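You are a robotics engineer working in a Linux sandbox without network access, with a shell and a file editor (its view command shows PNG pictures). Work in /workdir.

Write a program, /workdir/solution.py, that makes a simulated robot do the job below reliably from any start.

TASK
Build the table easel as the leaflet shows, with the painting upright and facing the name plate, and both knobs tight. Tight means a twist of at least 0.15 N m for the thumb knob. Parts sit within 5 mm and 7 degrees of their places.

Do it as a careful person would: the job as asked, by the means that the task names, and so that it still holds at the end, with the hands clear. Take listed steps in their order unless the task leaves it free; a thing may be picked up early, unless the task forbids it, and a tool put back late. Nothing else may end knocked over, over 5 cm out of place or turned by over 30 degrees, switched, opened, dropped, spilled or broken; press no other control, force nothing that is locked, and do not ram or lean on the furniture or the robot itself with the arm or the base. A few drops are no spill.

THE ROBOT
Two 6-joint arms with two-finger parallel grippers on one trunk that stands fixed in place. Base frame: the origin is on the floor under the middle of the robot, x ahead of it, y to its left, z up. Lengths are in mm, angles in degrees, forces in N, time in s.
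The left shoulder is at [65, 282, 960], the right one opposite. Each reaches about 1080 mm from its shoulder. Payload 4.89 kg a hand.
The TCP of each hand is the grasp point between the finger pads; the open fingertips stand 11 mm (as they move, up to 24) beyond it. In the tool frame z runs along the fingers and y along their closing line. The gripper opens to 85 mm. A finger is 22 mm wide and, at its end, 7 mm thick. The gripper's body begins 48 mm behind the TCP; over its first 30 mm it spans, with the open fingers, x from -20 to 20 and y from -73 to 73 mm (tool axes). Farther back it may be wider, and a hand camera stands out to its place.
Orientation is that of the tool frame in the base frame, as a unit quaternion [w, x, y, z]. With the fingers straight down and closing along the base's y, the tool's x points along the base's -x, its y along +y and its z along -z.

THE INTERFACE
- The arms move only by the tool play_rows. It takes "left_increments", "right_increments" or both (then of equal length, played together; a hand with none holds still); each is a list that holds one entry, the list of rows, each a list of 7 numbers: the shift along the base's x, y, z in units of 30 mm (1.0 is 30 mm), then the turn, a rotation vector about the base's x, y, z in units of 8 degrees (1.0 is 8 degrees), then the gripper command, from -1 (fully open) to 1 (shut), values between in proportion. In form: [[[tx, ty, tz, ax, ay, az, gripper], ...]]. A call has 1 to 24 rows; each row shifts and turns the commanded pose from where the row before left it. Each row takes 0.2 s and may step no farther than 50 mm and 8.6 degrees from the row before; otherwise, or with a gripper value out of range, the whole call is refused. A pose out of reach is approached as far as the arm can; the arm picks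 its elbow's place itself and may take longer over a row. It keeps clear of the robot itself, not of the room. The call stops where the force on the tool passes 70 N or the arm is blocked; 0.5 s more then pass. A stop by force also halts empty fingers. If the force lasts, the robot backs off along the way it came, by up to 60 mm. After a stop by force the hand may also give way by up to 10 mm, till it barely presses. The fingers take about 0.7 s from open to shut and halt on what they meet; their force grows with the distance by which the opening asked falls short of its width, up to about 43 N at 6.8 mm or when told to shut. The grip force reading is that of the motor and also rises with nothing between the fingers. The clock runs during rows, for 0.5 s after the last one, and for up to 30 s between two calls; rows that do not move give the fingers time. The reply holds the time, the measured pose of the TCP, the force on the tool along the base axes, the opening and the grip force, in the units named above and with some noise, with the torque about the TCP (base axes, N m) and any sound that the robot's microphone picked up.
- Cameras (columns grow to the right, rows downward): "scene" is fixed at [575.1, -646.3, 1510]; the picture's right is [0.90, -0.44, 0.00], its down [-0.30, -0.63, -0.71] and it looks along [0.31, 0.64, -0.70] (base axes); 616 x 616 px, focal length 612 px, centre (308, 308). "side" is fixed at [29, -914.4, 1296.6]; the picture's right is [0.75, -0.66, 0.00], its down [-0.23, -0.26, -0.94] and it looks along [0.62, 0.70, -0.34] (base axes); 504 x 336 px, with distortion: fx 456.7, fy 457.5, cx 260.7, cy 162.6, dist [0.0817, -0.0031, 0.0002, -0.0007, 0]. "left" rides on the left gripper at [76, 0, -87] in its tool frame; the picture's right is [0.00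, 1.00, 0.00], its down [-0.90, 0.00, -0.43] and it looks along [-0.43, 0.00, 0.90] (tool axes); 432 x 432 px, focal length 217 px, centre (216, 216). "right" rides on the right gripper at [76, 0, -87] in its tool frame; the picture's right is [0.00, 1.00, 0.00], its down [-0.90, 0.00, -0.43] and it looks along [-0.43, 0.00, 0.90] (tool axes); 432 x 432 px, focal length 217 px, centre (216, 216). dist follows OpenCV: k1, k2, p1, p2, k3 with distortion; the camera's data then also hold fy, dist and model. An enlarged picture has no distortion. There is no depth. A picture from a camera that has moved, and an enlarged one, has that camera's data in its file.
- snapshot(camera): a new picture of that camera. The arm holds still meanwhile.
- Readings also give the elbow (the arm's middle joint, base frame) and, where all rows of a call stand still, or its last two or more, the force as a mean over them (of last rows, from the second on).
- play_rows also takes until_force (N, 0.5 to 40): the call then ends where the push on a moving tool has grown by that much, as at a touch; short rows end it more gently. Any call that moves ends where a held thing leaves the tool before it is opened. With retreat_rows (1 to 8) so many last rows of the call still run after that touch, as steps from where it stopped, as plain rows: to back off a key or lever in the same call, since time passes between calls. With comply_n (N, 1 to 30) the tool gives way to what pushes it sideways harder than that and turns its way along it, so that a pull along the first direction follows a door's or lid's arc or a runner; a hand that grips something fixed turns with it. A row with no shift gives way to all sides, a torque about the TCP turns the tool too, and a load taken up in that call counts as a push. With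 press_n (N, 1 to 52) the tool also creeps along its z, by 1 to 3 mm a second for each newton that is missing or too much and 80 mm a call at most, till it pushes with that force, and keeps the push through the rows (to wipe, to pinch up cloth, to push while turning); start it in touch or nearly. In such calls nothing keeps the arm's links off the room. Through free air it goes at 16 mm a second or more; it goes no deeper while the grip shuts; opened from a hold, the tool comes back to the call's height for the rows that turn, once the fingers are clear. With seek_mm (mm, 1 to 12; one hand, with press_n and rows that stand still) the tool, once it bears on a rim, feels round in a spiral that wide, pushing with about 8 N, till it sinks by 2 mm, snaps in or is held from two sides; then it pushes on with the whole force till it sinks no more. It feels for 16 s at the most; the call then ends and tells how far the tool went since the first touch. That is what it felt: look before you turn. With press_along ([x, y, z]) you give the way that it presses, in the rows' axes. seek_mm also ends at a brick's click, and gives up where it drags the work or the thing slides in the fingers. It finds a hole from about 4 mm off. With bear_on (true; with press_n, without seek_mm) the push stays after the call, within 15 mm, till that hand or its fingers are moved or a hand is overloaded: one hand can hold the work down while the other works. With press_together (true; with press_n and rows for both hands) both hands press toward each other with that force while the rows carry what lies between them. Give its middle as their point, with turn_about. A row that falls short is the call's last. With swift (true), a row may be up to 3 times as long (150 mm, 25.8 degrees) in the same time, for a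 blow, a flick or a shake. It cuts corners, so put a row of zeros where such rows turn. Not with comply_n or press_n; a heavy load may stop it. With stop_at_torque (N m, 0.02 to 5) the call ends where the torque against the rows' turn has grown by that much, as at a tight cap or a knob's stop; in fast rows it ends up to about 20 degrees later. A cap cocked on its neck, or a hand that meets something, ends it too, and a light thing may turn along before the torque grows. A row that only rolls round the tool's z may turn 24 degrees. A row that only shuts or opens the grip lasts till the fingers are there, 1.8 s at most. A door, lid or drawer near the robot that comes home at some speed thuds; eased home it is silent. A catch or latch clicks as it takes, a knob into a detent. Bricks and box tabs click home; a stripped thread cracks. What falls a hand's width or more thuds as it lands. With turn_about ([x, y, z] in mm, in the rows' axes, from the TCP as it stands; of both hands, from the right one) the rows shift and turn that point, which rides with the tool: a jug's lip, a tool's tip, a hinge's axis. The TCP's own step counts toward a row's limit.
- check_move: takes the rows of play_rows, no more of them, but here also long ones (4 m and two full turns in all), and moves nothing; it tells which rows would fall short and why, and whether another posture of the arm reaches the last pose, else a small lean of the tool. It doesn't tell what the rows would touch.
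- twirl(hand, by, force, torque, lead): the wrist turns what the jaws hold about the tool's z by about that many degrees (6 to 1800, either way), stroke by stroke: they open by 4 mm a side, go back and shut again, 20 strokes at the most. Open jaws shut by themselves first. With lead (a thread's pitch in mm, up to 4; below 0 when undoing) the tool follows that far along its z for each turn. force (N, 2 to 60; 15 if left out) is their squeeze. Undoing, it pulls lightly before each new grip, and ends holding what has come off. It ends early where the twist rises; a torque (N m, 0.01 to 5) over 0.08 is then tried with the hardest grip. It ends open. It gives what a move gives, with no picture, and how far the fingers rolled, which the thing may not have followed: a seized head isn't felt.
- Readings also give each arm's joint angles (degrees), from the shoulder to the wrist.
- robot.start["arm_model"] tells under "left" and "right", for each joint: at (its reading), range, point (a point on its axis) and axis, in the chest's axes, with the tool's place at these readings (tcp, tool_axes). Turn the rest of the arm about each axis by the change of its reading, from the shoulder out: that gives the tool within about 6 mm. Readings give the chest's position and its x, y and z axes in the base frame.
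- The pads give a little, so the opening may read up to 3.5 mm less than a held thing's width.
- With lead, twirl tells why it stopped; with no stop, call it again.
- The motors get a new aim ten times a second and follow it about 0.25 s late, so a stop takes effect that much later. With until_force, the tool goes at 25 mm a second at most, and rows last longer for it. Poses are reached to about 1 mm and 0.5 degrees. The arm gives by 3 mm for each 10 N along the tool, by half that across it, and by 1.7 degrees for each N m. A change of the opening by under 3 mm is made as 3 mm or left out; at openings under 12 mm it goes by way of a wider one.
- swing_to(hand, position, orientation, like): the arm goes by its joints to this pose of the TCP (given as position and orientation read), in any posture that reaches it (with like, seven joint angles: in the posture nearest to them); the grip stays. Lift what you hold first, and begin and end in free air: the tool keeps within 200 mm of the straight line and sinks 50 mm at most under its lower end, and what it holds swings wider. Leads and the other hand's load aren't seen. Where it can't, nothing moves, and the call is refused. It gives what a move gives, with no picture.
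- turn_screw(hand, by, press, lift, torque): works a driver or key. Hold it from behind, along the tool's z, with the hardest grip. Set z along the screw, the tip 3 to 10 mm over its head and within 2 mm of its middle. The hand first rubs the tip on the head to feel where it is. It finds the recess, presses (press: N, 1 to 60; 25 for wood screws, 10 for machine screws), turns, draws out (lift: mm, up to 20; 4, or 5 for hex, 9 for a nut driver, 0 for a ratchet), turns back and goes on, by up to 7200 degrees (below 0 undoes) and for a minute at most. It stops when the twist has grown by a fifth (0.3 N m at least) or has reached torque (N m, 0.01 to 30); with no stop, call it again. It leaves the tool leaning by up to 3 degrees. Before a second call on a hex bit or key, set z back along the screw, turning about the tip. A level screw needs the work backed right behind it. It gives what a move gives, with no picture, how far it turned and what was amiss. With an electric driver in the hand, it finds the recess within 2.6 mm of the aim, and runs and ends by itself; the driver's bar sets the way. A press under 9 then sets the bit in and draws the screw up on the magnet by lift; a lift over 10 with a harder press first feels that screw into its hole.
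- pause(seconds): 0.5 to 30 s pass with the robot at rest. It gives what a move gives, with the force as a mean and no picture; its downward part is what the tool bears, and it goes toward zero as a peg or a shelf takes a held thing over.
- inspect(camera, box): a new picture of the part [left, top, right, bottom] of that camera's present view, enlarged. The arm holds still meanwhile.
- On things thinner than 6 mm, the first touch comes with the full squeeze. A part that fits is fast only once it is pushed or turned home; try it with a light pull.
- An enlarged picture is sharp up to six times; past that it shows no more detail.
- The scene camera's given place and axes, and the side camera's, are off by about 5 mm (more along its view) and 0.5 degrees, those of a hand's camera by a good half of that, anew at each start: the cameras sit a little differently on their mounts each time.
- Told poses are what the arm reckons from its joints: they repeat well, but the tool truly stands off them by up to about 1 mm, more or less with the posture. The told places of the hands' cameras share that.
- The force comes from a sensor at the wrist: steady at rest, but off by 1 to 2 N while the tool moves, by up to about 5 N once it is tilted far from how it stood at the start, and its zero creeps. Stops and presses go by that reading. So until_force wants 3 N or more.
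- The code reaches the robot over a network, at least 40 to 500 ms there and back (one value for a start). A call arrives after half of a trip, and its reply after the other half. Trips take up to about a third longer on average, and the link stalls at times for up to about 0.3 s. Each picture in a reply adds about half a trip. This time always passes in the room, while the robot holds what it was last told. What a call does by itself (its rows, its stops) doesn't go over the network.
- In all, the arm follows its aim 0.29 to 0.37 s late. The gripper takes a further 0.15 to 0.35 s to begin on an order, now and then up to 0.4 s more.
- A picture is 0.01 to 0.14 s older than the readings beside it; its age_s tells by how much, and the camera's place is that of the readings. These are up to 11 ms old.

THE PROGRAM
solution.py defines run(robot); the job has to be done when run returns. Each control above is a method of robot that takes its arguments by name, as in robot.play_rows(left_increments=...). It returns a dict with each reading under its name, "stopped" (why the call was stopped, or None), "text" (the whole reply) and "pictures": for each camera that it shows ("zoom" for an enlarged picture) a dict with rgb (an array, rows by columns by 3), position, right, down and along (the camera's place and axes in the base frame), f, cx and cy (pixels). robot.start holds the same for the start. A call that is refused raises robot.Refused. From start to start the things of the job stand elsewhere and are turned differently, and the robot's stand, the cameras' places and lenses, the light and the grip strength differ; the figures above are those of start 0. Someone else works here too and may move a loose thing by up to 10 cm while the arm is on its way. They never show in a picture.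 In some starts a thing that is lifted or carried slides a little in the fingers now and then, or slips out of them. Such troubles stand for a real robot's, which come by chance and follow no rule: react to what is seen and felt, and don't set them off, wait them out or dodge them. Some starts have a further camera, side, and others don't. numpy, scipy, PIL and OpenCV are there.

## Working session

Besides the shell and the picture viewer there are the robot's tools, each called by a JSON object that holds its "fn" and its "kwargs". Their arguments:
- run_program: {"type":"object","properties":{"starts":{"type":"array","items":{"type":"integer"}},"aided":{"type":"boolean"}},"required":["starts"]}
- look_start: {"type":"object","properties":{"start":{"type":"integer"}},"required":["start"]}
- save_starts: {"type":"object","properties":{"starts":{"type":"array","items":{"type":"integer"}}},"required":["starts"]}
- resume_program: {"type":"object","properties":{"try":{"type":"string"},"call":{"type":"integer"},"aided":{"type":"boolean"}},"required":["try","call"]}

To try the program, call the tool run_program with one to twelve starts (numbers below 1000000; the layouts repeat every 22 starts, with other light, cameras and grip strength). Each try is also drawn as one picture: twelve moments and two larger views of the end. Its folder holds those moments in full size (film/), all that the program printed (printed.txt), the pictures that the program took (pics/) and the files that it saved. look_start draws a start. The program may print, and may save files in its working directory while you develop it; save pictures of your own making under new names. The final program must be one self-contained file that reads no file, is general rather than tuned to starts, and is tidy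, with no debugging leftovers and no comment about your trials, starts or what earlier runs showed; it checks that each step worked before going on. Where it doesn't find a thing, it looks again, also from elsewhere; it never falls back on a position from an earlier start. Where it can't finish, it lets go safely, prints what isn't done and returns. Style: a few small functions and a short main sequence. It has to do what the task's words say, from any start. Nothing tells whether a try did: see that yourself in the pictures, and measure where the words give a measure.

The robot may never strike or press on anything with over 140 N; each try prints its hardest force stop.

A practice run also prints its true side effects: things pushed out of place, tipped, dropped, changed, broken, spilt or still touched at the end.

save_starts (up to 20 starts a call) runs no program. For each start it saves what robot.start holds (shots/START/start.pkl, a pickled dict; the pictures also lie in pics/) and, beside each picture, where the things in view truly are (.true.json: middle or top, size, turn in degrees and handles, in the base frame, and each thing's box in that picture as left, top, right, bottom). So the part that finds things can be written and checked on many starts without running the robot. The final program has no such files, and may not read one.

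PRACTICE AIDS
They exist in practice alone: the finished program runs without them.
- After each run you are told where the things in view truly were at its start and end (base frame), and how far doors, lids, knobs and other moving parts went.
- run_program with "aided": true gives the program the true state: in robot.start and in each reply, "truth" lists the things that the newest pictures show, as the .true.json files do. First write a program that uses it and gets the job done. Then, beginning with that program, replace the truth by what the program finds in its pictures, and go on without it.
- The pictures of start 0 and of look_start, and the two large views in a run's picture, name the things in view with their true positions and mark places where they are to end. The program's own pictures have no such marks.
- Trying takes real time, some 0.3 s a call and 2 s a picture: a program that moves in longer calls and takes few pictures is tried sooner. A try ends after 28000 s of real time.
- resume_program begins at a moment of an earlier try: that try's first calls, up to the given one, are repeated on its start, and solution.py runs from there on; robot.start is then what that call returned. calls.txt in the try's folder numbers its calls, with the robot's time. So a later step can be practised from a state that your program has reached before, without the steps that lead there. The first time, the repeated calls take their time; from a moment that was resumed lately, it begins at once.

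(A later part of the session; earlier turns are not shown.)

```bash
cd /workdir/dev && cat a_geometry.py c_robot.py
```

```text
"""Builds the table easel: posts, collars, ledge, painting, clamp bar, rail, knobs, crest, plate.

Poses are 4 x 4 matrices in the base frame (mm, degrees). A part's frame lies in the middle of
its underside, with x along its length and -y toward its front.
"""
from contextlib import suppress
from copy import copy
from functools import cache, cached_property
from heapq import heappop, heappush
from itertools import islice, product, takewhile

import cv2
import numpy as np
from numpy.linalg import inv, norm
from numpy.lib.stride_tricks import sliding_window_view
from scipy.ndimage import gaussian_filter1d, maximum_filter, maximum_filter1d
from scipy.spatial.transform import Rotation

TABLE = 740.0
X, Y, Z = np.eye(3)


class Trouble(Exception):
    """A step did not work out; lost is a part that is not where it was thought to be."""

    def __init__(self, text, lost=None):
        super().__init__(text)
        self.lost = lost


# ---------------------------------------------------------------- poses

def shift(x=0.0, y=0.0, z=0.0):
    T = np.eye(4)
    T[:3, 3] = x, y, z
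    return T


def turn(vector, about=(0, 0, 0)):
    """Rotation by a rotation vector (degrees) about a point."""
    T = np.eye(4)
    T[:3, :3] = Rotation.from_rotvec(vector, degrees=True).as_matrix()
    T[:3, 3] = about - T[:3, :3] @ about
    return T


def carry(T, points):
    return np.asarray(points, float) @ T[:3, :3].T + T[:3, 3]


def gap(A, B):
    """Shift and rotation vector that lead from pose A to pose B."""
    return B[:3, 3] - A[:3, 3], Rotation.from_matrix(B[:3, :3] @ A[:3, :3].T).as_rotvec(degrees=True)


def line(A, B, step=40.0, angle=7.0):
    """Evenly spaced poses from A (left out) to B."""
    d, r = gap(A, B)
    n = int(max(norm(d) / step, norm(r) / angle)) + 1
    return [shift(*d * k / n) @ turn(r * k / n, A[:3, 3]) @ A for k in range(1, n + 1)]


def heading(T):
    return np.degrees(np.arctan2(T[1, 0], T[0, 0]))


def upright(T):
    return T[2, 2] > 0.9995


def over(T, height):
    """A tool pose drawn back, upward if it can be, square to the line along which the fingers close."""
    up = Z - T[2, 1] * T[:3, 1] - T[2, 1] ** 4 * T[:3, 2]
    return shift(*height * up / norm(up)) @ T


def tool(point, yaw=0.0, lean=0.0):
    """Fingers down at a point; they lean toward the heading yaw, away from the camera."""
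    return shift(*point) @ turn(yaw * Z) @ turn((180 - lean) * Y)


def twist(slide=(0, 0, 0), axis=(0, 0, 0), about=(0, 0, 0)):
    """A small motion: a slide (mm) and a turn (degrees) about a point."""
    w = np.radians(axis)
    return np.r_[slide - np.cross(w, about), w]


def flow(motion):
    """The rigid motion that a twist leads to."""
    v, w = motion[:3], motion[3:]
    return shift(*v + np.cross(w, v) / 2 + np.cross(w, np.cross(w, v)) / 6) @ turn(np.degrees(w))


# ---------------------------------------------------------------- the parts' shapes

def oblong(lx, ly, z, x=0.0, y=0.0):
    return np.array([(x + a * lx / 2, y + b * ly / 2, z) for a, b in ((1, 1), (-1, 1), (-1, -1), (1, -1))])


def circle(r, z, n=12):
    a = (np.arange(n) + 0.5) * 2 * np.pi / n
    return np.c_[r * np.cos(a), r * np.sin(a), np.full(n, z)]


def edge(a, b, face, other, outline=False):
    """Samples along an edge: point, step to the next, normals of both faces, seen only as an outline."""
    n = max(2, round(norm(b - a) / 0.7))
    rest = np.r_[(b - a) / (n + 1), face / norm(face), other / norm(other), outline]
    return [np.r_[a + (b - a) * (k + 1) / (n + 1), rest] for k in range(n)]


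def loft(*rings, round_=False):
    """Edges of the convex body that spans these polygons."""
    rings = np.array(rings)
    along = np.roll(rings, -1, 1) - rings
    sides = np.cross(along[:-1], np.diff(rings, axis=0))
    cap = np.cross(along[0, 0], along[0, 1])
    faces = [np.tile(-cap, (rings.shape[1], 1)), *sides, np.tile(cap, (rings.shape[1], 1))]
    out = []
    for i, k in product(range(len(rings)), range(rings.shape[1])):
        out += edge(rings[i, k], rings[i, k] + along[i, k], faces[i][k], faces[i + 1][k])
        if i:
            out += edge(rings[i - 1, k], rings[i, k], faces[i][k], faces[i][k - 1], round_)
    return out


def block(lx, ly, top, bottom=0.0):
    return loft(oblong(lx, ly, bottom), oblong(lx, ly, top))


def rim(ring, normal=Z):
    return [s for a, b in zip(ring, np.roll(ring, -1, 0)) for s in edge(a, b, normal, normal)]


def bores(ring, depth, places):
    """Rims of holes that go right through, at these places along x."""
    return [s for x in places for s in rim(ring + (x, 0, depth)) + rim(ring + (x, 0, 0), -Z)]


SPAN = 88.0                              # posts to either side of the easel's middle
POST_LINE, SLOT_LINE = 7.0, -37.3        # sockets and name plate slot in the base
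SHOULDER = 166.0                         # a post's wood; the stud stands on it
HOLE, MORTISE = oblong(15.4, 15.4, 0), oblong(21.4, 7.4, 0)
DISC, LABEL = (circle(r, 0, n=36)[:, [1, 2, 0]] + 36 * Z for r in (25.2, 22.9))
SUN = loft(DISC - 5 * Y, DISC + 5 * Y, round_=True) + rim(LABEL - 6.2 * Y, -Y) + rim(LABEL + 6.2 * Y, Y)
STAMP = [oblong(64 - d, 18.6 - d, -3.1)[:, [0, 2, 1]] + 22 * Z for d in (0, 2.4)]
# Edges of one half of the open gripper that its own camera sees (tool frame).
JAW = np.array([
    [(11, -49.72, -25.5), (11, -49.47, 4.88)], [(11, -44.35, -25.72), (11, -44.37, 4.74)],
    [(11, -48.59, -26.97), (11, -44.59, -26.75)], [(8.56, -50.05, 10.81), (8.56, -44.48, 10.44)],
    [(-11, -42.97, -25.28), (-11, -42.98, 2.79)], [(4.98, -42.98, 10.74), (-5.01, -42.98, 10.74)],
    [(18.16, -31, -48.18), (18.16, -20.95, -59.94)], [(18.39, -39.55, -56.09), (18.39, -32.43, -64.44)],
    [(11.37, -14.59, -49.74), (11.37, -8.04, -49.75)], [(11.43, -6.96, -49.99), (11.43, -1.05, -51.58)],
    [(7.51, -66.49, -34.04), (7.51, -60.69, -31.85)], [(-10.05, -59.61, -54.09), (-10.05, -61.07, -42.72)]])
EDGES = {
    'base': block(230, 110, 30) + rim(oblong(72, 7.4, 30, 0, SLOT_LINE))
    + rim(oblong(15, 15, 30, SPAN, POST_LINE)) + rim(oblong(15, 15, 30, -SPAN, POST_LINE)),
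    'post': loft(oblong(10, 10, 0), oblong(14, 14, 2), oblong(14, 14, SHOULDER - 2.7), oblong(10.4, 10.4, SHOULDER))
    + loft(circle(3, SHOULDER), circle(3, 184.6), circle(2, 186), round_=True),
    'collar': block(27.5, 27.5, 19.75, 0.25) + bores(HOLE, 20, [0]),
    'ledge': block(220, 42, 18) + bores(HOLE, 18, [-SPAN, SPAN]) + rim(oblong(133, 10.6, 18)),
    'painting': block(130, 6, 90),
    'bar': block(220, 28, 16) + bores(HOLE, 16, [-SPAN, SPAN]) + rim(oblong(133, 16.6, 0), -Z),
    'rail': block(220, 26, 12) + bores(circle(4, 0, n=16), 12, [-SPAN, SPAN]) + bores(MORTISE, 12, [0]),
    'knob': loft(circle(13.5, 5.5), circle(13.5, 16), circle(9, 20), round_=True)
    + loft(circle(7.9, 0), circle(7.9, 5.5), round_=True) + rim(circle(3.5, 0), -Z),
    'crest': loft(oblong(18, 4, 0), oblong(20.3, 6.3, 1.5), oblong(20.3, 6.3, 9)) + block(29.4, 12.6, 15.7, 9)
    + [s for s in SUN if s[2] > 15.7],
    'plate': block(70, 6, 34) + [s for ring in STAMP for s in rim(ring, -Y)],
    'post block': block(170, 60, 26),
    'panel block': block(170, 110, 18) + rim(oblong(133, 7.6, 18, 0, 35)),
    'leaflet': block(196, 426, 268),
    'fingers': [s for a, b in np.r_[JAW, JAW * (1, -1, 1)] for s in edge(a, b, X, X)],
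}
EDGES = {kind: np.array(samples) for kind, samples in EDGES.items()}
OUTLINE = {kind: samples[::13, :3] for kind, samples in EDGES.items()}
SIZE = {kind: np.ptp(samples[:, :3], axis=0) for kind, samples in EDGES.items()}
# Solid boxes of each kind of part: length, width, bottom, top.
SOLIDS = {kind: [(lx, ly, 0, lz)] for kind, (lx, ly, lz) in SIZE.items()}
SOLIDS['fingers'] = []
SOLIDS['leaflet'] = [(196, 426, 0, 90), (132, 426, 90, 180), (68, 426, 180, 268)]
SOLIDS['post'] = [(10, 10, 0, SHOULDER), (14, 14, 2, SHOULDER - 3), (4.2, 4.2, SHOULDER, 184.6)]
SOLIDS['knob'] = [(11, 11, 0, 20), (19, 19, 5.5, 16), (26, 7, 5.5, 16), (7, 26, 5.5, 16)]
SOLIDS['crest'] = [(18, 4, 0, 9), (29, 12, 9, 15), (30, 11, 15, 56), (48, 11, 29, 43), (12, 11, 56, 60)]


class Part:
    def __init__(self, kind, T):
        self.kind, self.T = kind, T

    def at(self, x=0.0, y=0.0, z=0.0):
        return carry(self.T, (x, y, z))

    def middle(self):
        return self.at(z=SIZE[self.kind][2] / 2)

    def points(self):
        return carry(self.T, OUTLINE[self.kind])

    def lies_flat(self):
        """Whether it lies on the table on its broadest side."""
        return self.points()[:, 2].max() < TABLE + SIZE[self.kind].min() + 3

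    def underside(self):
        """The height of the highest corner of its underside."""
        return carry(self.T, oblong(*SIZE[self.kind][:2], 0))[:, 2].max()


class Solids:
    """The boxes of some parts, for questions of distance and of sight."""
    front = 0.0                          # x of the table's front edge, once it is seen

    def __init__(self, parts):
        boxes = [(inv(p.T @ shift(z=(lo + hi) / 2)), (lx / 2, ly / 2, (hi - lo) / 2))
                 for p in parts for lx, ly, lo, hi in SOLIDS[p.kind]]
        self.frames = np.array([b[0] for b in boxes]).reshape(-1, 4, 4)
        self.half = np.array([b[1] for b in boxes]).reshape(-1, 1, 3)

    def local(self, points):
        return points @ self.frames[:, :3, :3].transpose(0, 2, 1) + self.frames[:, None, :3, 3]

    def distance(self, points):
        out = np.abs(self.local(points)) - self.half
        return (norm(np.maximum(out, 0), axis=2) + np.minimum(out.max(2), 0)).min(0, initial=1e3)

    def clearance(self, balls, table=TABLE):
        """The least distance of these balls from the solids and the table."""
        off_table = np.maximum(balls[:, 2] - table, self.front - 4 - balls[:, 0])
        return (np.minimum(self.distance(balls[:, :3]), off_table) - balls[:, 3]).min()

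    def hide(self, eye, points):
        start, half = self.local(eye[None]), self.half - 0.3
        ray = self.local(points) - start + 1e-9
        a, b = (-half - start) / ray, (half - start) / ray
        enter, leave = np.minimum(a, b).max(2), np.maximum(a, b).min(2)
        return ((enter < leave) & (enter < 1) & (leave > 0)).any(0)


# ---------------------------------------------------------------- the arm's shape

UPPER, FORE, ASIDE, WRIST, HAND = 425.0, 392.2, 133.3, 100.0, 242.0


def joints(side, T, anyhow=False):
    """Swing, upper arm, elbow, wrist pitch, wrist yaw and roll (radians).

    For a pose out of reach it gives None, or with 'anyhow' the nearest posture.
    """
    z = T[:3, 2]
    w = T[:3, 3] - HAND * z - (60, side * 420, 960)
    swing = np.arctan2(w[1], w[0]) + side * np.arcsin(ASIDE / max(np.hypot(w[0], w[1]), 280))
    ahead, left = np.array([[np.cos(swing), np.sin(swing), 0], [-np.sin(swing), np.cos(swing), 0]])
    link = np.array([-z[2] * left[1], z[2] * left[0], z[0] * left[1] - z[1] * left[0]])
    link /= norm(link) + 1e-9
    r, h = (w - WRIST * link) @ ahead, w[2] - WRIST * link[2]
    bend = min(max((r * r + h * h - UPPER ** 2 - FORE ** 2) / (2 * UPPER * FORE), -0.8), 0.985)
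    elbow, pitch = np.arccos(bend), np.arctan2(link[2], link @ ahead)
    upper = np.arctan2(r, h) - np.arctan2(FORE * np.sin(elbow), UPPER + FORE * bend)
    roll = np.arctan2(T[:3, 1] @ link, -T[:3, 0] @ link)
    if anyhow or (np.hypot(w[0], w[1]) > 280 and -0.8 < bend < 0.985 and -1.0 < pitch < 1.65
                  and upper + elbow + pitch < 4.66 and abs(z @ left) < 0.88 and abs(roll) < 2.95):
        return np.array([swing, upper, elbow, pitch, np.arcsin(z @ left), roll])
    return None


def links(side, q):
    """Tool pose and the balls (x, y, z, radius) of forearm and wrist at these joint angles."""
    swing, upper, elbow, pitch, yaw, roll = q
    ahead, left = np.array([[np.cos(swing), np.sin(swing), 0], [-np.sin(swing), np.cos(swing), 0]])
    knee = (60, side * 420, 960) + UPPER * (np.sin(upper) * ahead + np.cos(upper) * Z)
    end = knee + FORE * (np.sin(upper + elbow) * ahead + np.cos(upper + elbow) * Z)
    link = np.cos(pitch) * ahead + np.sin(pitch) * Z
    z = np.cos(yaw) * (np.sin(pitch) * ahead - np.cos(pitch) * Z) + np.sin(yaw) * left
    across = np.cos(yaw) * left - np.sin(yaw) * (np.sin(pitch) * ahead - np.cos(pitch) * Z)
    first = end - side * ASIDE * left
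    T = shift(*first + WRIST * link + HAND * z)
    T[:3, :3] = np.c_[np.sin(roll) * across - np.cos(roll) * link, np.cos(roll) * across + np.sin(roll) * link, z]
    balls = np.r_[np.linspace(knee, end, 9), np.linspace(end + side * 30 * left, first, 5),
                  np.linspace(first - 30 * link, first + WRIST * link, 4), [first + WRIST * link - 30 * z]]
    return T, np.c_[balls, np.full(len(balls), 52.0)]


def fingertip(opening):
    """How far the fingertips stand beyond the TCP."""
    return np.sqrt(57.0 ** 2 - (opening / 2 - 5) ** 2) - 32.0


@cache
def gripper(opening):
    """Balls (x, y, z, radius) of the gripper in the tool frame."""
    tip, y = fingertip(opening), opening / 2
    finger = [(x, y + 3.5, tip - 3.5 - 7 * k, 3.6) for x in (-7.5, 0, 7.5) for k in range(5)]
    finger += [(x, y + dy, tip - dz, r) for x in (-6, 6)
               for dy, dz, r in ((8, 27, 7), (12, 40, 9), (22, 50, 11))]
    finger += [(x, dy, z, 13) for x in (-7, 7) for dy, z in
               ((10, -61), (28, -61), (44 + y * 0.38, tip - 66), (48 + y * 0.28, -75), (46 + y * 0.3, -92))]
    finger += [(x, y + 10 + k * (6 - y), tip - 42 - k * (14 + tip), 9) for x in (-10, 10) for k in (0, 0.3, 0.6)]
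    body = [(0, 0, -85, 27), (0, 0, -112, 39)] + [(0, 0, z, 43) for z in (-140, -170, -200)]
    body += [(x, dy, z, 13) for dy in (-7, 7) for x, z in ((-45, -102), (-45, -120), (50, -125))]
    body += [(x, dy, z, 12) for dy in (-9, 9) for x, z in ((80, -97), (73, -107), (87, -109), (80, -118))]
    return np.r_[finger, np.array(finger) * (1, -1, 1, 1), body]


def placed(T, balls):
    return np.c_[carry(T, balls[:, :3]), balls[:, 3]]


# ---------------------------------------------------------------- the hands

def camera_pose(picture):
    T = shift(*picture['position'])
    T[:3, :3] = Rotation.from_matrix(np.c_[picture['right'], picture['down'], picture['along']]).as_matrix()
    return T


class Hand:
    """One arm with its gripper and camera."""

    def __init__(self, cell, name, side):
        self.cell, self.name, self.side = cell, name, side
        self.aim = self.pose()                                  # the commanded pose
        self.opening, self.asked = 85.0, 85.0
        self.held = self.hold = None                            # a part, and its pose in the tool frame
        self.source = None                                      # where the held part came from
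        self.picture = cell.robot.start['pictures'][name]
        self.mount = inv(self.aim) @ camera_pose(self.picture)  # the camera as told
        self.lens = self.mount                                  # the camera as calibrated
        self.home = tool((440, side * 400, 1060))

    def reading(self, what):
        return self.cell.readings[f'{self.name}_{what}']

    def pose(self):
        T = shift(*self.reading('position'))
        T[:3, :3] = Rotation.from_quat(np.roll(self.reading('orientation'), -1)).as_matrix()
        return T

    def balls(self, T=None, opening=None):
        """The balls of gripper, wrist and forearm with the tool at T; None if out of reach."""
        q = joints(self.side, self.aim if T is None else T)
        if q is None and T is not None:
            return None
        balls = placed(self.aim if T is None else T, gripper(self.opening if opening is None else opening))
        return balls if q is None else np.r_[balls, links(self.side, q)[1]]

    def occluders(self, T):
        """The gripper's balls that stand before its own camera."""
        balls = gripper(self.opening)
        return placed(T, balls[norm(balls[:, :3] - self.lens[:3, 3], axis=1) > 45])

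    def room(self, T, solids, opening=None, load=None):
        """The least distance of the arm at T, and of its load (tool frame), from the solids."""
        balls = self.balls(T, opening)
        if balls is None:
            return -1e3
        if load is not None:
            balls = np.r_[balls, np.c_[carry(T, load), np.zeros(len(load))]]
        return solids.clearance(balls, TABLE - 4)

    def note(self, reply):
        self.cell.readings.update(reply)
        if self.held:
            self.held.T = self.pose() @ self.hold
        return reply['stopped']

    def play(self, path, options):
        """Plays the rows of one call, from the path's first pose on, and tells why they stopped early, if they did."""
        rows = [[*(d / 30).tolist(), *(r / 8).tolist(), 1 - self.asked / 42.5] for d, r in map(gap, path, path[1:])]
        stopped = self.note(self.cell.robot.play_rows(**{f'{self.name}_increments': [rows]}, **options)) or ''
        d, r = gap(path[-1], self.pose())
        if not stopped and not options and (norm(d) > 10 or norm(r) > 5):
            stopped = 'fell short'
        self.aim = self.pose() if stopped or 'press_n' in options else path[-1]
        if "row's line" in stopped:
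            way = path[-1][:3, 3] - path[0][:3, 3]
            self.aim = shift(*way * (way @ (self.aim - path[0])[:3, 3]) / (way @ way)) @ path[0]
        if self.held and ('left the tool' in stopped or self.reading('opening') < self.opening - 3.5):
            self.slipped()
        return stopped

    def follow(self, poses, rest=0, **options):
        """Goes through these poses and tells why it stopped early, if it did. An empty hand has nothing to lose."""
        poses = list(poses) + [poses[-1] if poses else self.aim] * rest
        while poses:
            stopped, done = self.play([self.aim] + poses[:24], options), 24
            if 'left the tool' in stopped:
                done = np.argmin([norm((T - self.aim)[:3, 3]) for T in poses[:24]]) + 1
            elif stopped:
                return stopped
            poses = poses[done:] and line(self.aim, poses[done], 47, 8.4) + poses[done + 1:]
        return None

    def slipped(self):
        """Gives the load up for lost, unless the fingers have caught it again by its top."""
        part, self.held = self.held, None
        self.follow([], rest=4)
        self.opening = max(0.0, float(self.reading('opening')))
        if self.opening > 2.5:
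            top = carry(self.aim, fingertip(self.opening) * Z)[2] + 10
            self.held, self.hold = part, inv(self.aim) @ shift(z=top - part.points()[:, 2].max()) @ part.T
        raise Trouble(f'the {part.kind} slipped in the fingers', part)

    def move(self, T, step=40.0, rest=0):
        """Goes straight to T."""
        self.glide(line(self.aim, T, step), rest)

    def glide(self, poses, rest=0):
        stopped = self.follow(poses, rest)
        if stopped:
            raise Trouble(f'the {self.name} hand {stopped}')

    def open(self, opening):
        self.asked = float(np.clip(opening, 0, 85))
        self.follow([self.aim])
        self.opening = float(np.clip(self.reading('opening'), 0, 85))

    def raised(self, T, height):
        """Joint angles for T lifted by this much, and drawn in as far as the reach demands."""
        inward = (60, self.side * 420, T[2, 3]) - T[:3, 3]
        for pull in (*range(0, 260, 20), -20, -40, -60):
            q = joints(self.side, shift(*height * Z + pull * inward / norm(inward)) @ T)
            if q is not None:
                return q
        return joints(self.side, shift(z=height) @ T, anyhow=True)

    def route(self, goal):
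        """Poses that lead to the goal, over the lowest height that clears everything."""
        solids = self.cell.solids(but=[self.held])
        load = carry(self.hold, OUTLINE[self.held.kind]) if self.held else None
        ends = [self.room(T, solids, load=load) for T in (self.aim, goal)]
        best = (-1e9, None)
        for height in (0, 830, 880, 930, 980, 1030, 1080, 1130, 1180):
            stops = [self.raised(T, max(0, h - T[2, 3])) for T, h in
                     ((self.aim, 0), (self.aim, height), (goal, height), (goal, 0))]
            path = []
            for a, b in zip(stops, stops[1:]):
                n = int(np.abs((b - a) * (1000, 900, 600, 400, 400, 200)).sum() / 22) + 1
                path += [links(self.side, a + (b - a) * k / n)[0] for k in range(1, n + 1)]
            spare = min(self.room(T, solids, load=load) - min(25, *(end - 2 + 0.25 * norm((T - E)[:3, 3])
                        for end, E in zip(ends, (self.aim, goal)))) for T in path)
            best = max(best, (spare, path), key=lambda option: option[0])
            if spare >= 0:
                break
        rows = [self.aim]
        for T, following in zip(best[1], best[1][1:]):
            d, r = gap(rows[-1], following)
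            if norm(d) > 44 or norm(r) > 8:
                rows += line(rows[-1], T, 46, 8.3)
        return rows[1:] + line(rows[-1], goal, 46, 8.3)

    def travel(self, goal, rest=0):
        """Goes to the goal through free air, with the other hand at home."""
        for other in self.cell.hands:
            if other is not self and goal is not self.home and norm((other.aim - other.home)[:3, 3]) > 5:
                other.travel(other.home)
        for _ in range(3):
            if (stopped := self.follow(self.route(goal), rest)) != 'fell short':
                break
        if stopped:
            raise Trouble(f'the {self.name} hand {stopped}')
        d, r = gap(self.aim, self.pose())
        if rest and (norm(d) > 1.5 or norm(r) > 0.6):
            self.aim = self.pose()
            self.move(goal, rest=rest)

    def look(self, points=None, margin=0.0):
        """A picture from the hand's camera, enlarged to these points if any are given."""
        box = window(self.picture, self.aim @ self.lens, points, margin)
        picture = self.cell.robot.inspect(camera=self.name, box=box)['pictures']['zoom']
        T = camera_pose(picture) @ inv(self.mount)
        view = View(picture, T @ self.lens, self.occluders(T))
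        view.tool = T
        return view


def window(picture, eye, points, margin):
    """The square of a camera's picture that holds these points and a margin (mm) around them."""
    size = picture['rgb'].shape[0]
    if points is None:
        return [0, 0, size, size]
    p = carry(inv(eye), points)
    pixels = np.clip((picture['cx'], picture['cy']) + picture['f'] * p[:, :2] / np.maximum(p[:, 2:], 1), 0, size)
    side = int(np.clip(np.ptp(pixels, axis=0).max() + 2 * margin * picture['f'] / p[:, 2].mean(), size / 5, size))
    left, top = np.clip((pixels.min(0) + pixels.max(0) - side) / 2, 0, size - side).astype(int).tolist()
    return [left, top, left + side, top + side]


class Cell:
    """The robot and what it knows of the table."""

    def __init__(self, robot):
        self.robot, self.readings = robot, dict(robot.start)
        self.parts, self.seated, self.table = {}, [], None
        self.hands = [Hand(self, 'left', 1), Hand(self, 'right', -1)]

    def others(self, *but):
        return [part for part in self.parts.values() if part not in but]

    def solids(self, but=()):
        return Solids(self.others(*but))

    def look(self, points=None, margin=0.0):
        """A picture from the scene camera, enlarged to these points if any are given."""
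        start = self.robot.start['pictures']['scene']
        box = window(start, camera_pose(start), points, margin)
        picture = self.robot.inspect(camera='scene', box=box)['pictures']['zoom']
        return View(picture, camera_pose(picture), np.vstack([hand.balls() for hand in self.hands]))
```

```bash
cd /workdir/dev && cat f_job.py
```

```text
# ---------------------------------------------------------------- looking

def calibrate(hand):
    """Finds how the hand's camera truly sits; tries other backgrounds if the fingers don't stand out."""
    lens = true_lens(hand.picture, hand.mount)
    for x, y in ((730, 280), (730, 500), (600, 400)):
        if lens is None:
            hand.travel(tool((x, hand.side * y, 1080)), rest=2)
            lens = true_lens(hand.cell.robot.snapshot(camera=hand.name)['pictures'][hand.name], hand.mount)
    if lens is None:
        raise Trouble(f'the {hand.name} camera does not show its fingers clearly')
    hand.lens = lens


def take_stock(cell, strays=()):
    """Looks over the whole table, and once more from other places if a part is missing."""
    views = []
    for x, places in ((730, (500, 280, 60)), (790, (400, 170, -30))):
        for hand, y in product(cell.hands, places):
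            hand.travel(tool((x, hand.side * y, 1080), 0, 5), rest=2)
            views.append(hand.look())
        overhead = Overhead(views)
        if not identify(cell, overhead, strays):
            break
    missing = [name for name in ('base', *SEATS) if name not in cell.parts]
    if missing:
        raise Trouble(f'not found: {", ".join(missing)}')
    if cell.table is None:
        cell.table = table_extent(overhead, cell.others())
        Solids.front = cell.table[0, 0]


def look_round(cell, part, marks, margin):
    """Pictures of some points near a part, from the free poses, well apart, that show them best."""
    solids, hidden, options, views = cell.solids(), cell.solids(but=[part]).hide, [], []
    centre, heights = marks.mean(0), {275, min(275, 70 + norm(np.ptp(marks, axis=0)))}
    places = product((-270, -180, -90, 0, 90), range(-210, 211, 70), heights)
    for hand, place, yaw, lean in product(cell.hands, places, (0, 70, -70), (0, 25)):
        T = tool(centre + place, yaw, lean)
        if hand.room(T, solids, 85) > 25:
            view = View(hand.picture, T @ hand.lens, hand.occluders(T))
            eye = view.eye[:3, 3]
            seen = view.shows(marks, 30) & ~hidden(eye, marks)
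            options.append([1.5 * seen.mean() - norm(eye - centre) / 400 - abs(yaw) / 1000, eye, hand, T])
    for _ in range(4 if options else 0):
        _, eye, hand, T = max(options, key=lambda option: option[0])
        for option in options:
            option[0] -= max(0, 1 - norm(option[1] - eye) / 200)
        with suppress(Trouble):
            hand.travel(T, rest=2)
            views.append(hand.look(marks, margin))
    return views


def examine(cell, part, marks, margin, guesses, slack=0.0):
    """Looks round some points for a part that may lie in any pose, and yields it as it may lie."""
    if views := look_round(cell, part, marks, margin):
        yield from find_fallen(part, guesses, views, np.r_[marks.mean(0)[:2], TABLE], cell.others(part), slack)


def confirm(cell, name):
    """Examines a part closely where it is thought to lie, and tells whether it is found."""
    part = cell.parts[name]
    cell.parts[name] = next(examine(cell, part, part.points(), 30, [part.T]), part)
    return cell.parts[name] is not part


def search(cell, name, last):
    """Looks for a stray part where it was last, where the survey has it, and then all round."""
    guess, done = cell.parts[name], []
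    seat = cell.parts['base'].T @ shift(*SEATS[name])
    guesses = [guess.T, seat, shift(z=TABLE + SOCKET + SHOULDER - seat[2, 3]) @ seat]
    field = np.array(list(product((-90, -30, 30, 90), (-90, -30, 30, 90), [TABLE + 8])))
    around = sorted(product((0, -180, 180, -360, 360, -540, 540), repeat=2), key=norm)
    for centre in [last.middle()[:2], guess.middle()[:2], *(last.middle()[:2] + around)]:
        centre = np.clip(centre, cell.table[0] + 70, cell.table[1] - 30)
        if all(norm(centre - old) > 80 for old in done):
            done.append(centre)
            cell.parts[name] = last
            for part in examine(cell, last, field + (*centre, 0), 90, guesses, 0.15):
                cell.parts[name] = part
                if confirm(cell, name):
                    return
    raise Trouble(f'the {name} is lost')


def standoffs(hand, T):
    """Free poses a little short of T, from which the camera sees what lies there."""
    solids = hand.cell.solids()
    poses = [shift(z=up) @ T @ shift(z=-back) for back, up in ((55, 30), (30, 50), (75, 15), (0, 75), (25, 30))]
    return [pose for pose in poses if hand.room(pose, solids, hand.asked) > 6] + [shift(z=LIFT) @ T]


def refit(cell, part, guess, views, freedoms, least=0.48):
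    """Fits a guess at a part to the views, and adopts it if they show it."""
    found = fit(guess, views, cell.others(part), freedoms) > least
    if found:
        part.T = guess.T
    return found


def locate(hand, part, T, mm=7.0, degrees=5.0):
    """Refits a part from a little short of the tool pose T, and tells whether it is there."""
    poses, freedoms = standoffs(hand, T), lying(part, mm, 15 if part.kind in ('collar', 'knob') else degrees)
    for pose in poses[:1] + poses[-2:-1]:
        hand.travel(pose, rest=2)
        if refit(hand.cell, part, copy(part), [hand.look(part.points(), mm + 8)], freedoms):
            return True
    return False


def check_hold(hand):
    """Refits the held part, which may have slid or swung between the pads."""
    part, view = hand.held, hand.look(hand.held.points(), 12)
    y, pads = view.tool[:3, 1], carry(view.tool, (0, 0, 12))
    x, swing = np.cross(y, Z), 3 if part.kind in ('collar', 'crest') else 8
    part.T = view.tool @ hand.hold
    guess = copy(part)
    fit(guess, [view], hand.cell.others(part), [twist(2 * x), twist(12 * Z), twist(axis=swing * y, about=pads)], 8)
    turns = 0.4 * x, 1.5 * y, (3 if part.kind == 'knob' else 0.4) * Z
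    freedoms = [twist(1.5 * e) for e in (x, y, Z)] + [twist(axis=a, about=pads) for a in turns]
    refit(hand.cell, part, guess, [view], freedoms)
    hand.hold = inv(view.tool) @ part.T


# ---------------------------------------------------------------- handling

# Offsets at which a part is tried in turn while it does not go in.
PECKS = np.array([(0, 0), (0, 1), (0, -1), (1, 0), (-1, 0), (1, 1), (-1, -1), (1, -1), (-1, 1), (0, 2), (0, -2)])


def take(hand, part, grip):
    """Shuts the fingers on a part after a close look at it."""
    hand.asked = hand.opening = grip.open
    if not locate(hand, part, part.T @ grip.T):
        raise Trouble(f'the {part.kind} is not where it was', part)
    hand.move(over(part.T @ grip.T, 24), rest=2)
    pads = carry(part.T @ grip.T, [(0, 0, 15)])
    if not refit(hand.cell, part, copy(part), [hand.look(pads, 75)], lying(part, 3, 0.5), 0.6):
        grip.cost += 2
        raise Trouble(f'the {part.kind} is not where it was', part)
    goal = part.T @ grip.T
    hand.move(over(goal, 20), rest=1)
    hand.follow(line(hand.aim, goal, 5), rest=1, until_force=8)
    short = (hand.pose() - goal)[:3, 3] @ (over(goal, 1) - goal)[:3, 3]
    if short < 2.5:
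        hand.open(0)
    if short >= 2.5 or abs(hand.opening - grip.width + 1) > 3.5:
        grip.cost += 2
        let_go(hand, grip.open)
        raise Trouble(f'the fingers missed the {part.kind}', part)


def let_go(hand, opening, rise=LIFT):
    hand.held = None
    hand.open(opening)
    hand.move(over(hand.aim, rise), 20)


def rise_to(hand, height):
    """Levels the held part by raising its low side, so that it cannot jam, and lifts it to this height."""
    part = hand.held
    level = shift(*part.T[:2, 3], part.underside()) @ turn(heading(part.T) * Z)
    poses = line(part.T, level, 4, 2) + line(level, shift(z=max(0, height - level[2, 3])) @ level, 10)
    hand.glide([T @ inv(hand.hold) for T in poses])


def pick(hand, part, grip):
    """Takes a part and lifts it; one that hangs on the posts is lifted right off them."""
    take(hand, part, grip)
    hand.held, hand.hold, hand.source = part, inv(grip.T), part.T
    axes = carry(hand.cell.parts['base'].T, list(product((SPAN, -SPAN), [POST_LINE], range(34, 190, 4))))
    if 'post 2' in hand.cell.seated and part.T[2, 2] > 0.98 and Solids([part]).distance(axes).min() < -2:
        rise_to(hand, TABLE + ENTRY['bar'] + 16)
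    else:
        hand.move(shift(z=LIFT) @ hand.aim, 10)


def put_down(hand, spot):
    """Sets the held part down on the table, or in a slot; it tries round about while it stands on the rim."""
    part, floor = hand.held, Part(hand.held.kind, spot).points()[:, 2].min()
    hand.travel(shift(z=LIFT) @ spot @ inv(hand.hold), rest=1)
    check_hold(hand)
    for x, y in 1.1 * PECKS:
        hand.move(shift(z=22) @ spot @ shift(x, y) @ inv(hand.hold), rest=1)
        hand.follow(line(hand.aim, shift(z=-27) @ hand.aim, 4), until_force=5)
        if floor > TABLE + 3:
            check_hold(hand)
        if floor <= TABLE + 3 or part.points()[:, 2].min() < floor + 5:
            break
    let_go(hand, hand.opening + 10)
    part.T = spot


def sight_slot(hand, spot):
    """Refits the part whose slot holds this pose of the held painting, and gives the pose anew."""
    cell, tried = hand.cell, []
    name = min(SLOTS, key=lambda name: norm(cell.parts[name].at(*SLOTS[name]) - Part('painting', spot).middle()))
    holder = cell.parts[name]
    marks, within = carry(holder.T, oblong(133, 10, 18, *SLOTS[name][:2])), inv(holder.T) @ spot
    for _ in range(3):
        hand.travel(vantage(hand, shift(z=LIFT) @ spot @ inv(hand.hold), marks, tried), rest=2)
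        if sight_bearer(hand, name, marks):
            break
    return holder.T @ within


def drag(cell, part, goal):
    """Slides a part that is too wide or too far to lift; it is held by one of its holes."""
    for _ in range(4):
        _, hand, grip = plan_drag(cell, part, goal)
        if hand is None:
            raise Trouble(f'the {part.kind} cannot be drawn nearer')
        take(hand, part, grip)
        hold = inv(part.T) @ hand.aim
        hand.glide([T @ hold for T in line(part.T, goal, 12, 3)], rest=1)
        part.T = goal
        let_go(hand, grip.open, 15)
        if not locate(hand, part, goal @ grip.T, 20, 12):
            raise Trouble(f'the {part.kind} did not follow the hand', part)
        d, r = gap(part.T, goal)
        if norm(d) < 12 and norm(r) < 6:
            return


def clear_lane(cell, part, site):
    """A path along which a part can slide; if there is none for the wide painting, loose parts are set aside."""
    path = slide_path(cell, part, cell.solids(but=[part]))
    if not path and part.kind == 'painting':
        loose = [name for name in SEATS if kind_of(name) in FLAT and name not in cell.seated
                 and (part.lies_flat() or Solids([part]).distance(cell.parts[name].points()).min() > 12)]
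        path = slide_path(cell, part, cell.solids(but=[part, *map(cell.parts.get, loose)]))
        lane = Solids([Part(part.kind, shift(z=TABLE - part.points()[:, 2].min()) @ T) for T in path])
        for name in loose:
            if lane.distance(cell.parts[name].points()).min() < 12:
                relocate(cell, name, site, lane)
    return path


def slide(cell, part, path):
    """Slides a part that no grip suits, with the fingertips pressed on its top, as long as it is seen to follow."""
    path, hand, press, opening = plan_slide(cell, part, path)
    hand.asked = hand.opening = opening
    if not locate(hand, part, part.T @ press):
        raise Trouble(f'the {part.kind} is not where it was', part)
    middles = [Part(part.kind, T).middle() for T in path]
    for leg in [middles[i:i + 8] for i in range(1, len(path), 8)] + [middles[-1:]]:
        hand.move(shift(z=12) @ part.T @ press, rest=1)
        hand.follow(line(hand.aim, shift(z=-16) @ hand.aim, 4), until_force=4)
        moves = [np.eye(4)] + [shift(*(middle - part.middle())[:2]) for middle in leg]
        poses = [T @ hand.aim for A, B in zip(moves, moves[1:]) for T in line(A, B, 12)]
        stopped = hand.follow([hand.aim] * 2 + poses, rest=1, press_n=5, press_along=[0, 0, -1])
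        hand.move(shift(z=15) @ hand.aim, 8, rest=1)
        part.T = moves[-1] @ part.T
        due = part.points()
        seen = refit(cell, part, copy(part), [hand.look(due, 25)], lying(part, 12, 15, 2, 2), 0.62)
        if stopped or not seen or norm(part.points() - due, axis=1).max() > 20:
            break
    hand.move(shift(z=LIFT) @ hand.aim)


def shove(part, hand, start, push):
    """Pushes a leaning part off what it leans on."""
    hand.asked = hand.opening = 0.0
    hand.travel(shift(z=LIFT) @ start, rest=2)
    hand.follow(line(hand.aim, start, 5), until_force=8)
    hand.follow(line(hand.aim, shift(*push) @ start, 5), until_force=10)
    part.T = shift(*(hand.aim - start)[:2, 3]) @ part.T
    hand.move(shift(z=LIFT) @ hand.aim, 10)


def work_free(cell, name, site):
    """Pushes or slides a part that no grip suits. What it touched may have gone along, and is looked for anew."""
    part = cell.parts[name]
    touches = cell.solids(but=[part]).distance(part.points()).min() < 4
    if abs(part.T[2, :3]).max() < 0.99 and (plan := plan_shove(cell, part)):
        shove(part, *plan)
    else:
        slide(cell, part, clear_lane(cell, part, site))
    if touches:
        take_stock(cell, [name])
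    cell.parts[name] = part


def relocate(cell, name, site, lane=Solids([])):
    """Moves a part to a place off the lane from which it can be seated; a fallen one is turned up step by step."""
    for _ in range(10):
        part = cell.parts[name]
        spot, hand, grip = plan_relocation(cell, name, site, lane)
        turned = spot is None or not (upright(part.T) and upright(spot))
        if spot is None:
            work_free(cell, name, site)
        elif hand is None:
            drag(cell, part, spot)
        else:
            pick(hand, part, grip)
            put_down(hand, sight_slot(hand, spot) if name == 'painting' else spot)
        if turned and not confirm(cell, name):
            raise Trouble(f'the {name} did not stay where it was put', part)
        if plan_seating(cell, name, site)[1]:
            return
    raise Trouble(f'the {name} cannot be made ready')


def place_base(cell):
    """Draws the base to where both arms reach it; parts in the way are set aside."""
    site, away = choose_site(cell)
    stays, lane = site is cell.parts['base'].T, sweep(cell.parts['base'], site)
    for name in [name for name in SEATS if cell.parts[name] in away or not upright(cell.parts[name].T)]:
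        relocate(cell, name, site, lane)
    if not stays:
        drag(cell, cell.parts['base'], site)


# ---------------------------------------------------------------- seating

def bearers(name):
    """The parts that lead this one to its seat, with points that mark where it enters them."""
    kind, _, number = name.partition(' ')
    if kind in ('post', 'plate'):
        return {'base': oblong(*SIZE[kind][:2], 30, *SEATS[name][:2])}
    if kind in ('painting', 'crest'):
        return {'ledge': oblong(133, 10, 18)} if kind == 'painting' else {'rail': MORTISE + 12 * Z}
    top = np.r_[oblong(10, 10, SHOULDER), [186.5 * Z]]
    return {f'post {n}': top for n in number or '12'}


def vantage(hand, near, marks, tried):
    """The free pose, close to this one and not yet tried, from which the camera best sees these points."""
    cell, part = hand.cell, hand.held
    solids, load = cell.solids(but=[part]), carry(hand.hold, OUTLINE[part.kind])
    aside = near[:3, 1]
    ahead = np.cross(aside, Z)
    best = (-1e9, near)
    for x, y, z, lean in product((0, 40, 80, 120), (25, -25, 45, -45, 70, -70), (0, 40, 90), (0, 20)):
        T = shift(*x * ahead + y * aside + z * Z) @ near @ turn(-lean * Y)
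        cost = (norm((T - near)[:3, 3]) + 3 * lean + norm((T - hand.aim)[:3, 3]) / 10) / 400
        cost += any(norm((T - old)[:3, 3]) < 35 for old in tried)
        if 1 - cost > best[0] and hand.room(T, solids, load=load) > 8:
            view = View(hand.picture, T @ hand.lens, hand.occluders(T))
            hidden = Solids([*cell.others(part), Part(part.kind, T @ hand.hold)]).hide
            seen = [view.shows(marks + d, 25) & ~hidden(view.eye[:3, 3], marks + d) for d in (3 * aside, -3 * aside)]
            best = max(best, (np.mean(seen) - cost, T), key=lambda option: option[0])
    tried.append(best[1])
    return best[1]


def sight_bearer(hand, name, marks):
    """Refits a part of the easel that the next one goes onto, and tells whether it is there."""
    cell, part = hand.cell, hand.cell.parts[name]
    anchor = part.at(z=SHOULDER if part.kind == 'post' else 0)
    if part.kind == 'post' and 'rail' in cell.seated:
        if not sight_bearer(hand, 'rail', marks):
            return False
        anchor = min((cell.parts['rail'].at(x) for x in (SPAN, -SPAN)), key=lambda hole: norm(hole - anchor))
    height = TABLE + SEATS.get(name, (0, 0, 0))[2]
    guess = Part(part.kind, shift(*anchor[:2], height) @ turn(heading(part.T) * Z))
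    if part.kind != 'post':
        views = [hand.look(part.points(), 8), hand.look(marks, 25)]
        return refit(cell, part, guess, views, lying(guess, 6, 3, 0.3, 1.0))
    freedoms = [twist(1.2 * X), twist(1.2 * Y), twist(0.3 * Z)]
    if 'rail' not in cell.seated:
        freedoms = [twist(5 * X), twist(5 * Y), twist(0.7 * Z)]
        freedoms += [twist(axis=a, about=guess.at(z=175)) for a in (1.5 * X, 1.5 * Y, 3 * Z)]
    return refit(cell, part, guess, [hand.look(marks, 18)], freedoms)


def seat_and_mouth(cell, name):
    """Poses of a part in its seat and where it begins to enter."""
    base, leads = cell.parts['base'].T, [cell.parts[n] for n in bearers(name)]
    seat, lead = base @ shift(*SEATS[name]), leads[0]
    entry = TABLE + ENTRY[kind_of(name)]
    if lead.kind == 'base':
        return seat, shift(z=entry - TABLE - SEATS[name][2]) @ seat
    poses = []
    for height in (TABLE + SEATS[name][2], entry):
        points = np.array([part.at(z=height - part.T[2, 3]) for part in leads])
        along = points[0] - points[1] if len(leads) == 2 else lead.T[:3, 0]
        off = (np.degrees(np.arctan2(along[1], along[0])) - heading(base) + 45) % 90 - 45
        poses.append(shift(*points.mean(0)[:2], height) @ turn((heading(base) + off) * Z))
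    return poses


def hover(hand, name, yaw, tried):
    """Brings the held part beside its place, so that the camera sees both, and refits them."""
    cell = hand.cell
    near = shift(z=22) @ seat_and_mouth(cell, name)[1] @ turn(yaw * Z) @ inv(hand.hold)
    for bearer, marks in bearers(name).items():
        marks = carry(cell.parts[bearer].T, marks)
        hand.travel(vantage(hand, near, marks, tried), rest=2)
        if not sight_bearer(hand, bearer, marks):
            return False
    check_hold(hand)
    return True


def peck(hand, above, seat):
    """Lowers the held part from the one pose toward the other till it bears, and gives its height."""
    rise_to(hand, above[2, 3])
    hand.move(above @ inv(hand.hold), rest=2)
    hand.follow(line(hand.aim, shift(z=-5) @ seat @ inv(hand.hold), 4), until_force=8)
    return hand.held.T[2, 3]


def shortfall(hand, seat):
    """How far the held part is seen to be over its seat."""
    check_hold(hand)
    return hand.held.underside() - seat[2, 3]


def ease_home(hand, seat, short):
    """Works a part that has entered down to its seat. The bar is shifted till its groove takes the painting."""
    part = hand.held
    for x, y in ((2, 0), (4, 0), (2, 2), (2, -2), (4, 3), (4, -3)) if part.kind == 'bar' else [(0, 0)] * 2:
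        if short > 3:
            aim = seat @ shift(x * np.sign(part.T[2, 0]), y)
            above = shift(*(aim if part.kind == 'bar' else part.T)[:2, 3], part.underside() + 2)
            peck(hand, above @ turn(heading(part.T) * Z), aim)
            short = min(short, shortfall(hand, seat))
    return short < 6


def lower(hand, seat, mouth, pecks):
    """Lowers the held part into its seat; tries round about while it stands on a rim."""
    depth = mouth[2, 3] - seat[2, 3]
    for x, y in pecks * (0.9 if depth < 11 else 1.5):
        peck(hand, mouth @ shift(x, y, 4), seat @ shift(x, y))
        if (short := shortfall(hand, seat)) < depth - min(26 if depth > 30 else 7, depth / 2):
            return ease_home(hand, seat @ shift(x, y), short)
    return False


def catch_thread(hand, seat, mouth, pecks):
    """Sets the held knob on its stud. It has caught if it sinks 2 mm below the tip, which is 8 over the rail."""
    inward = hand.cell.parts['rail'].at() - seat[:3, 3]
    beside = shift(*35 * inward[:2] / norm(inward[:2]))
    rail = peck(hand, beside @ shift(z=6) @ mouth, beside @ seat)
    for x, y in pecks * 1.3:
        if 4 < peck(hand, mouth @ shift(x, y, rail - seat[2, 3] + 3), seat @ shift(x, y)) - rail < 7:
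            return True
    hand.move(turn(45 * Z, hand.held.at()) @ hand.aim)
    return False


def insert(hand, name, yaw):
    """Brings the held part into its seat; looks again from elsewhere if it does not go in."""
    tried, way = [], catch_thread if hand.held.kind == 'knob' else lower
    for count in (5, 11, 11):
        if hover(hand, name, yaw, tried):
            seat, mouth = (T @ turn(yaw * Z) for T in seat_and_mouth(hand.cell, name))
            hand.travel(shift(z=16) @ mouth @ inv(hand.hold))
            if way(hand, seat, mouth, PECKS[:count]):
                return
            rise_to(hand, mouth[2, 3] + 16)
    raise Trouble(f'the {name} does not go in')


def tighten(hand):
    """Screws the held knob down till the twist is well over what counts as tight."""
    knob, hand.held = hand.held, None
    for _ in range(6):
        stopped = hand.note(hand.cell.robot.twirl(hand=hand.name, by=1800, force=20, torque=0.22, lead=1.0))
        hand.aim = hand.pose()
        if stopped:
            break
    if 'torque asked' not in (stopped or ''):
        raise Trouble('the knob did not screw on', knob)


def install(cell, name):
    """One step of the leaflet: fetches a part, seats it, and looks whether it stays there."""
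    site = cell.parts['base'].T
    if plan_seating(cell, name, site)[1] is None:
        relocate(cell, name, site)
        if in_seat(cell, name):
            return cell.seated.append(name)
    _, hand, grip, goal = plan_seating(cell, name, site)
    part, yaw = cell.parts[name], heading(inv(site) @ goal)
    unsure = name == 'plate' and not upright(part.T)
    pick(hand, part, grip)
    insert(hand, name, yaw)
    rise = ENTRY[part.kind] + TABLE - part.T[2, 3] + 22
    if part.kind == 'knob':
        tighten(hand)
    let_go(hand, grip.width + 8, rise)
    part.T = seat_and_mouth(cell, name)[0] @ turn(yaw * Z)
    if not locate(hand, part, part.T @ grip.T, 6, 3) or (unsure and confirm(cell, name) and not in_seat(cell, name)):
        raise Trouble(f'the {name} is not in its seat', part)
    cell.seated.append(name)


def in_seat(cell, name):
    d, r = gap(cell.parts['base'].T @ shift(*SEATS[name]), cell.parts[name].T)
    return norm(d) < 3.5 and any(norm(gap(turn(yaw * Z), turn(r))[1]) < 5 for yaw in ALIKE.get(kind_of(name), [0]))
```

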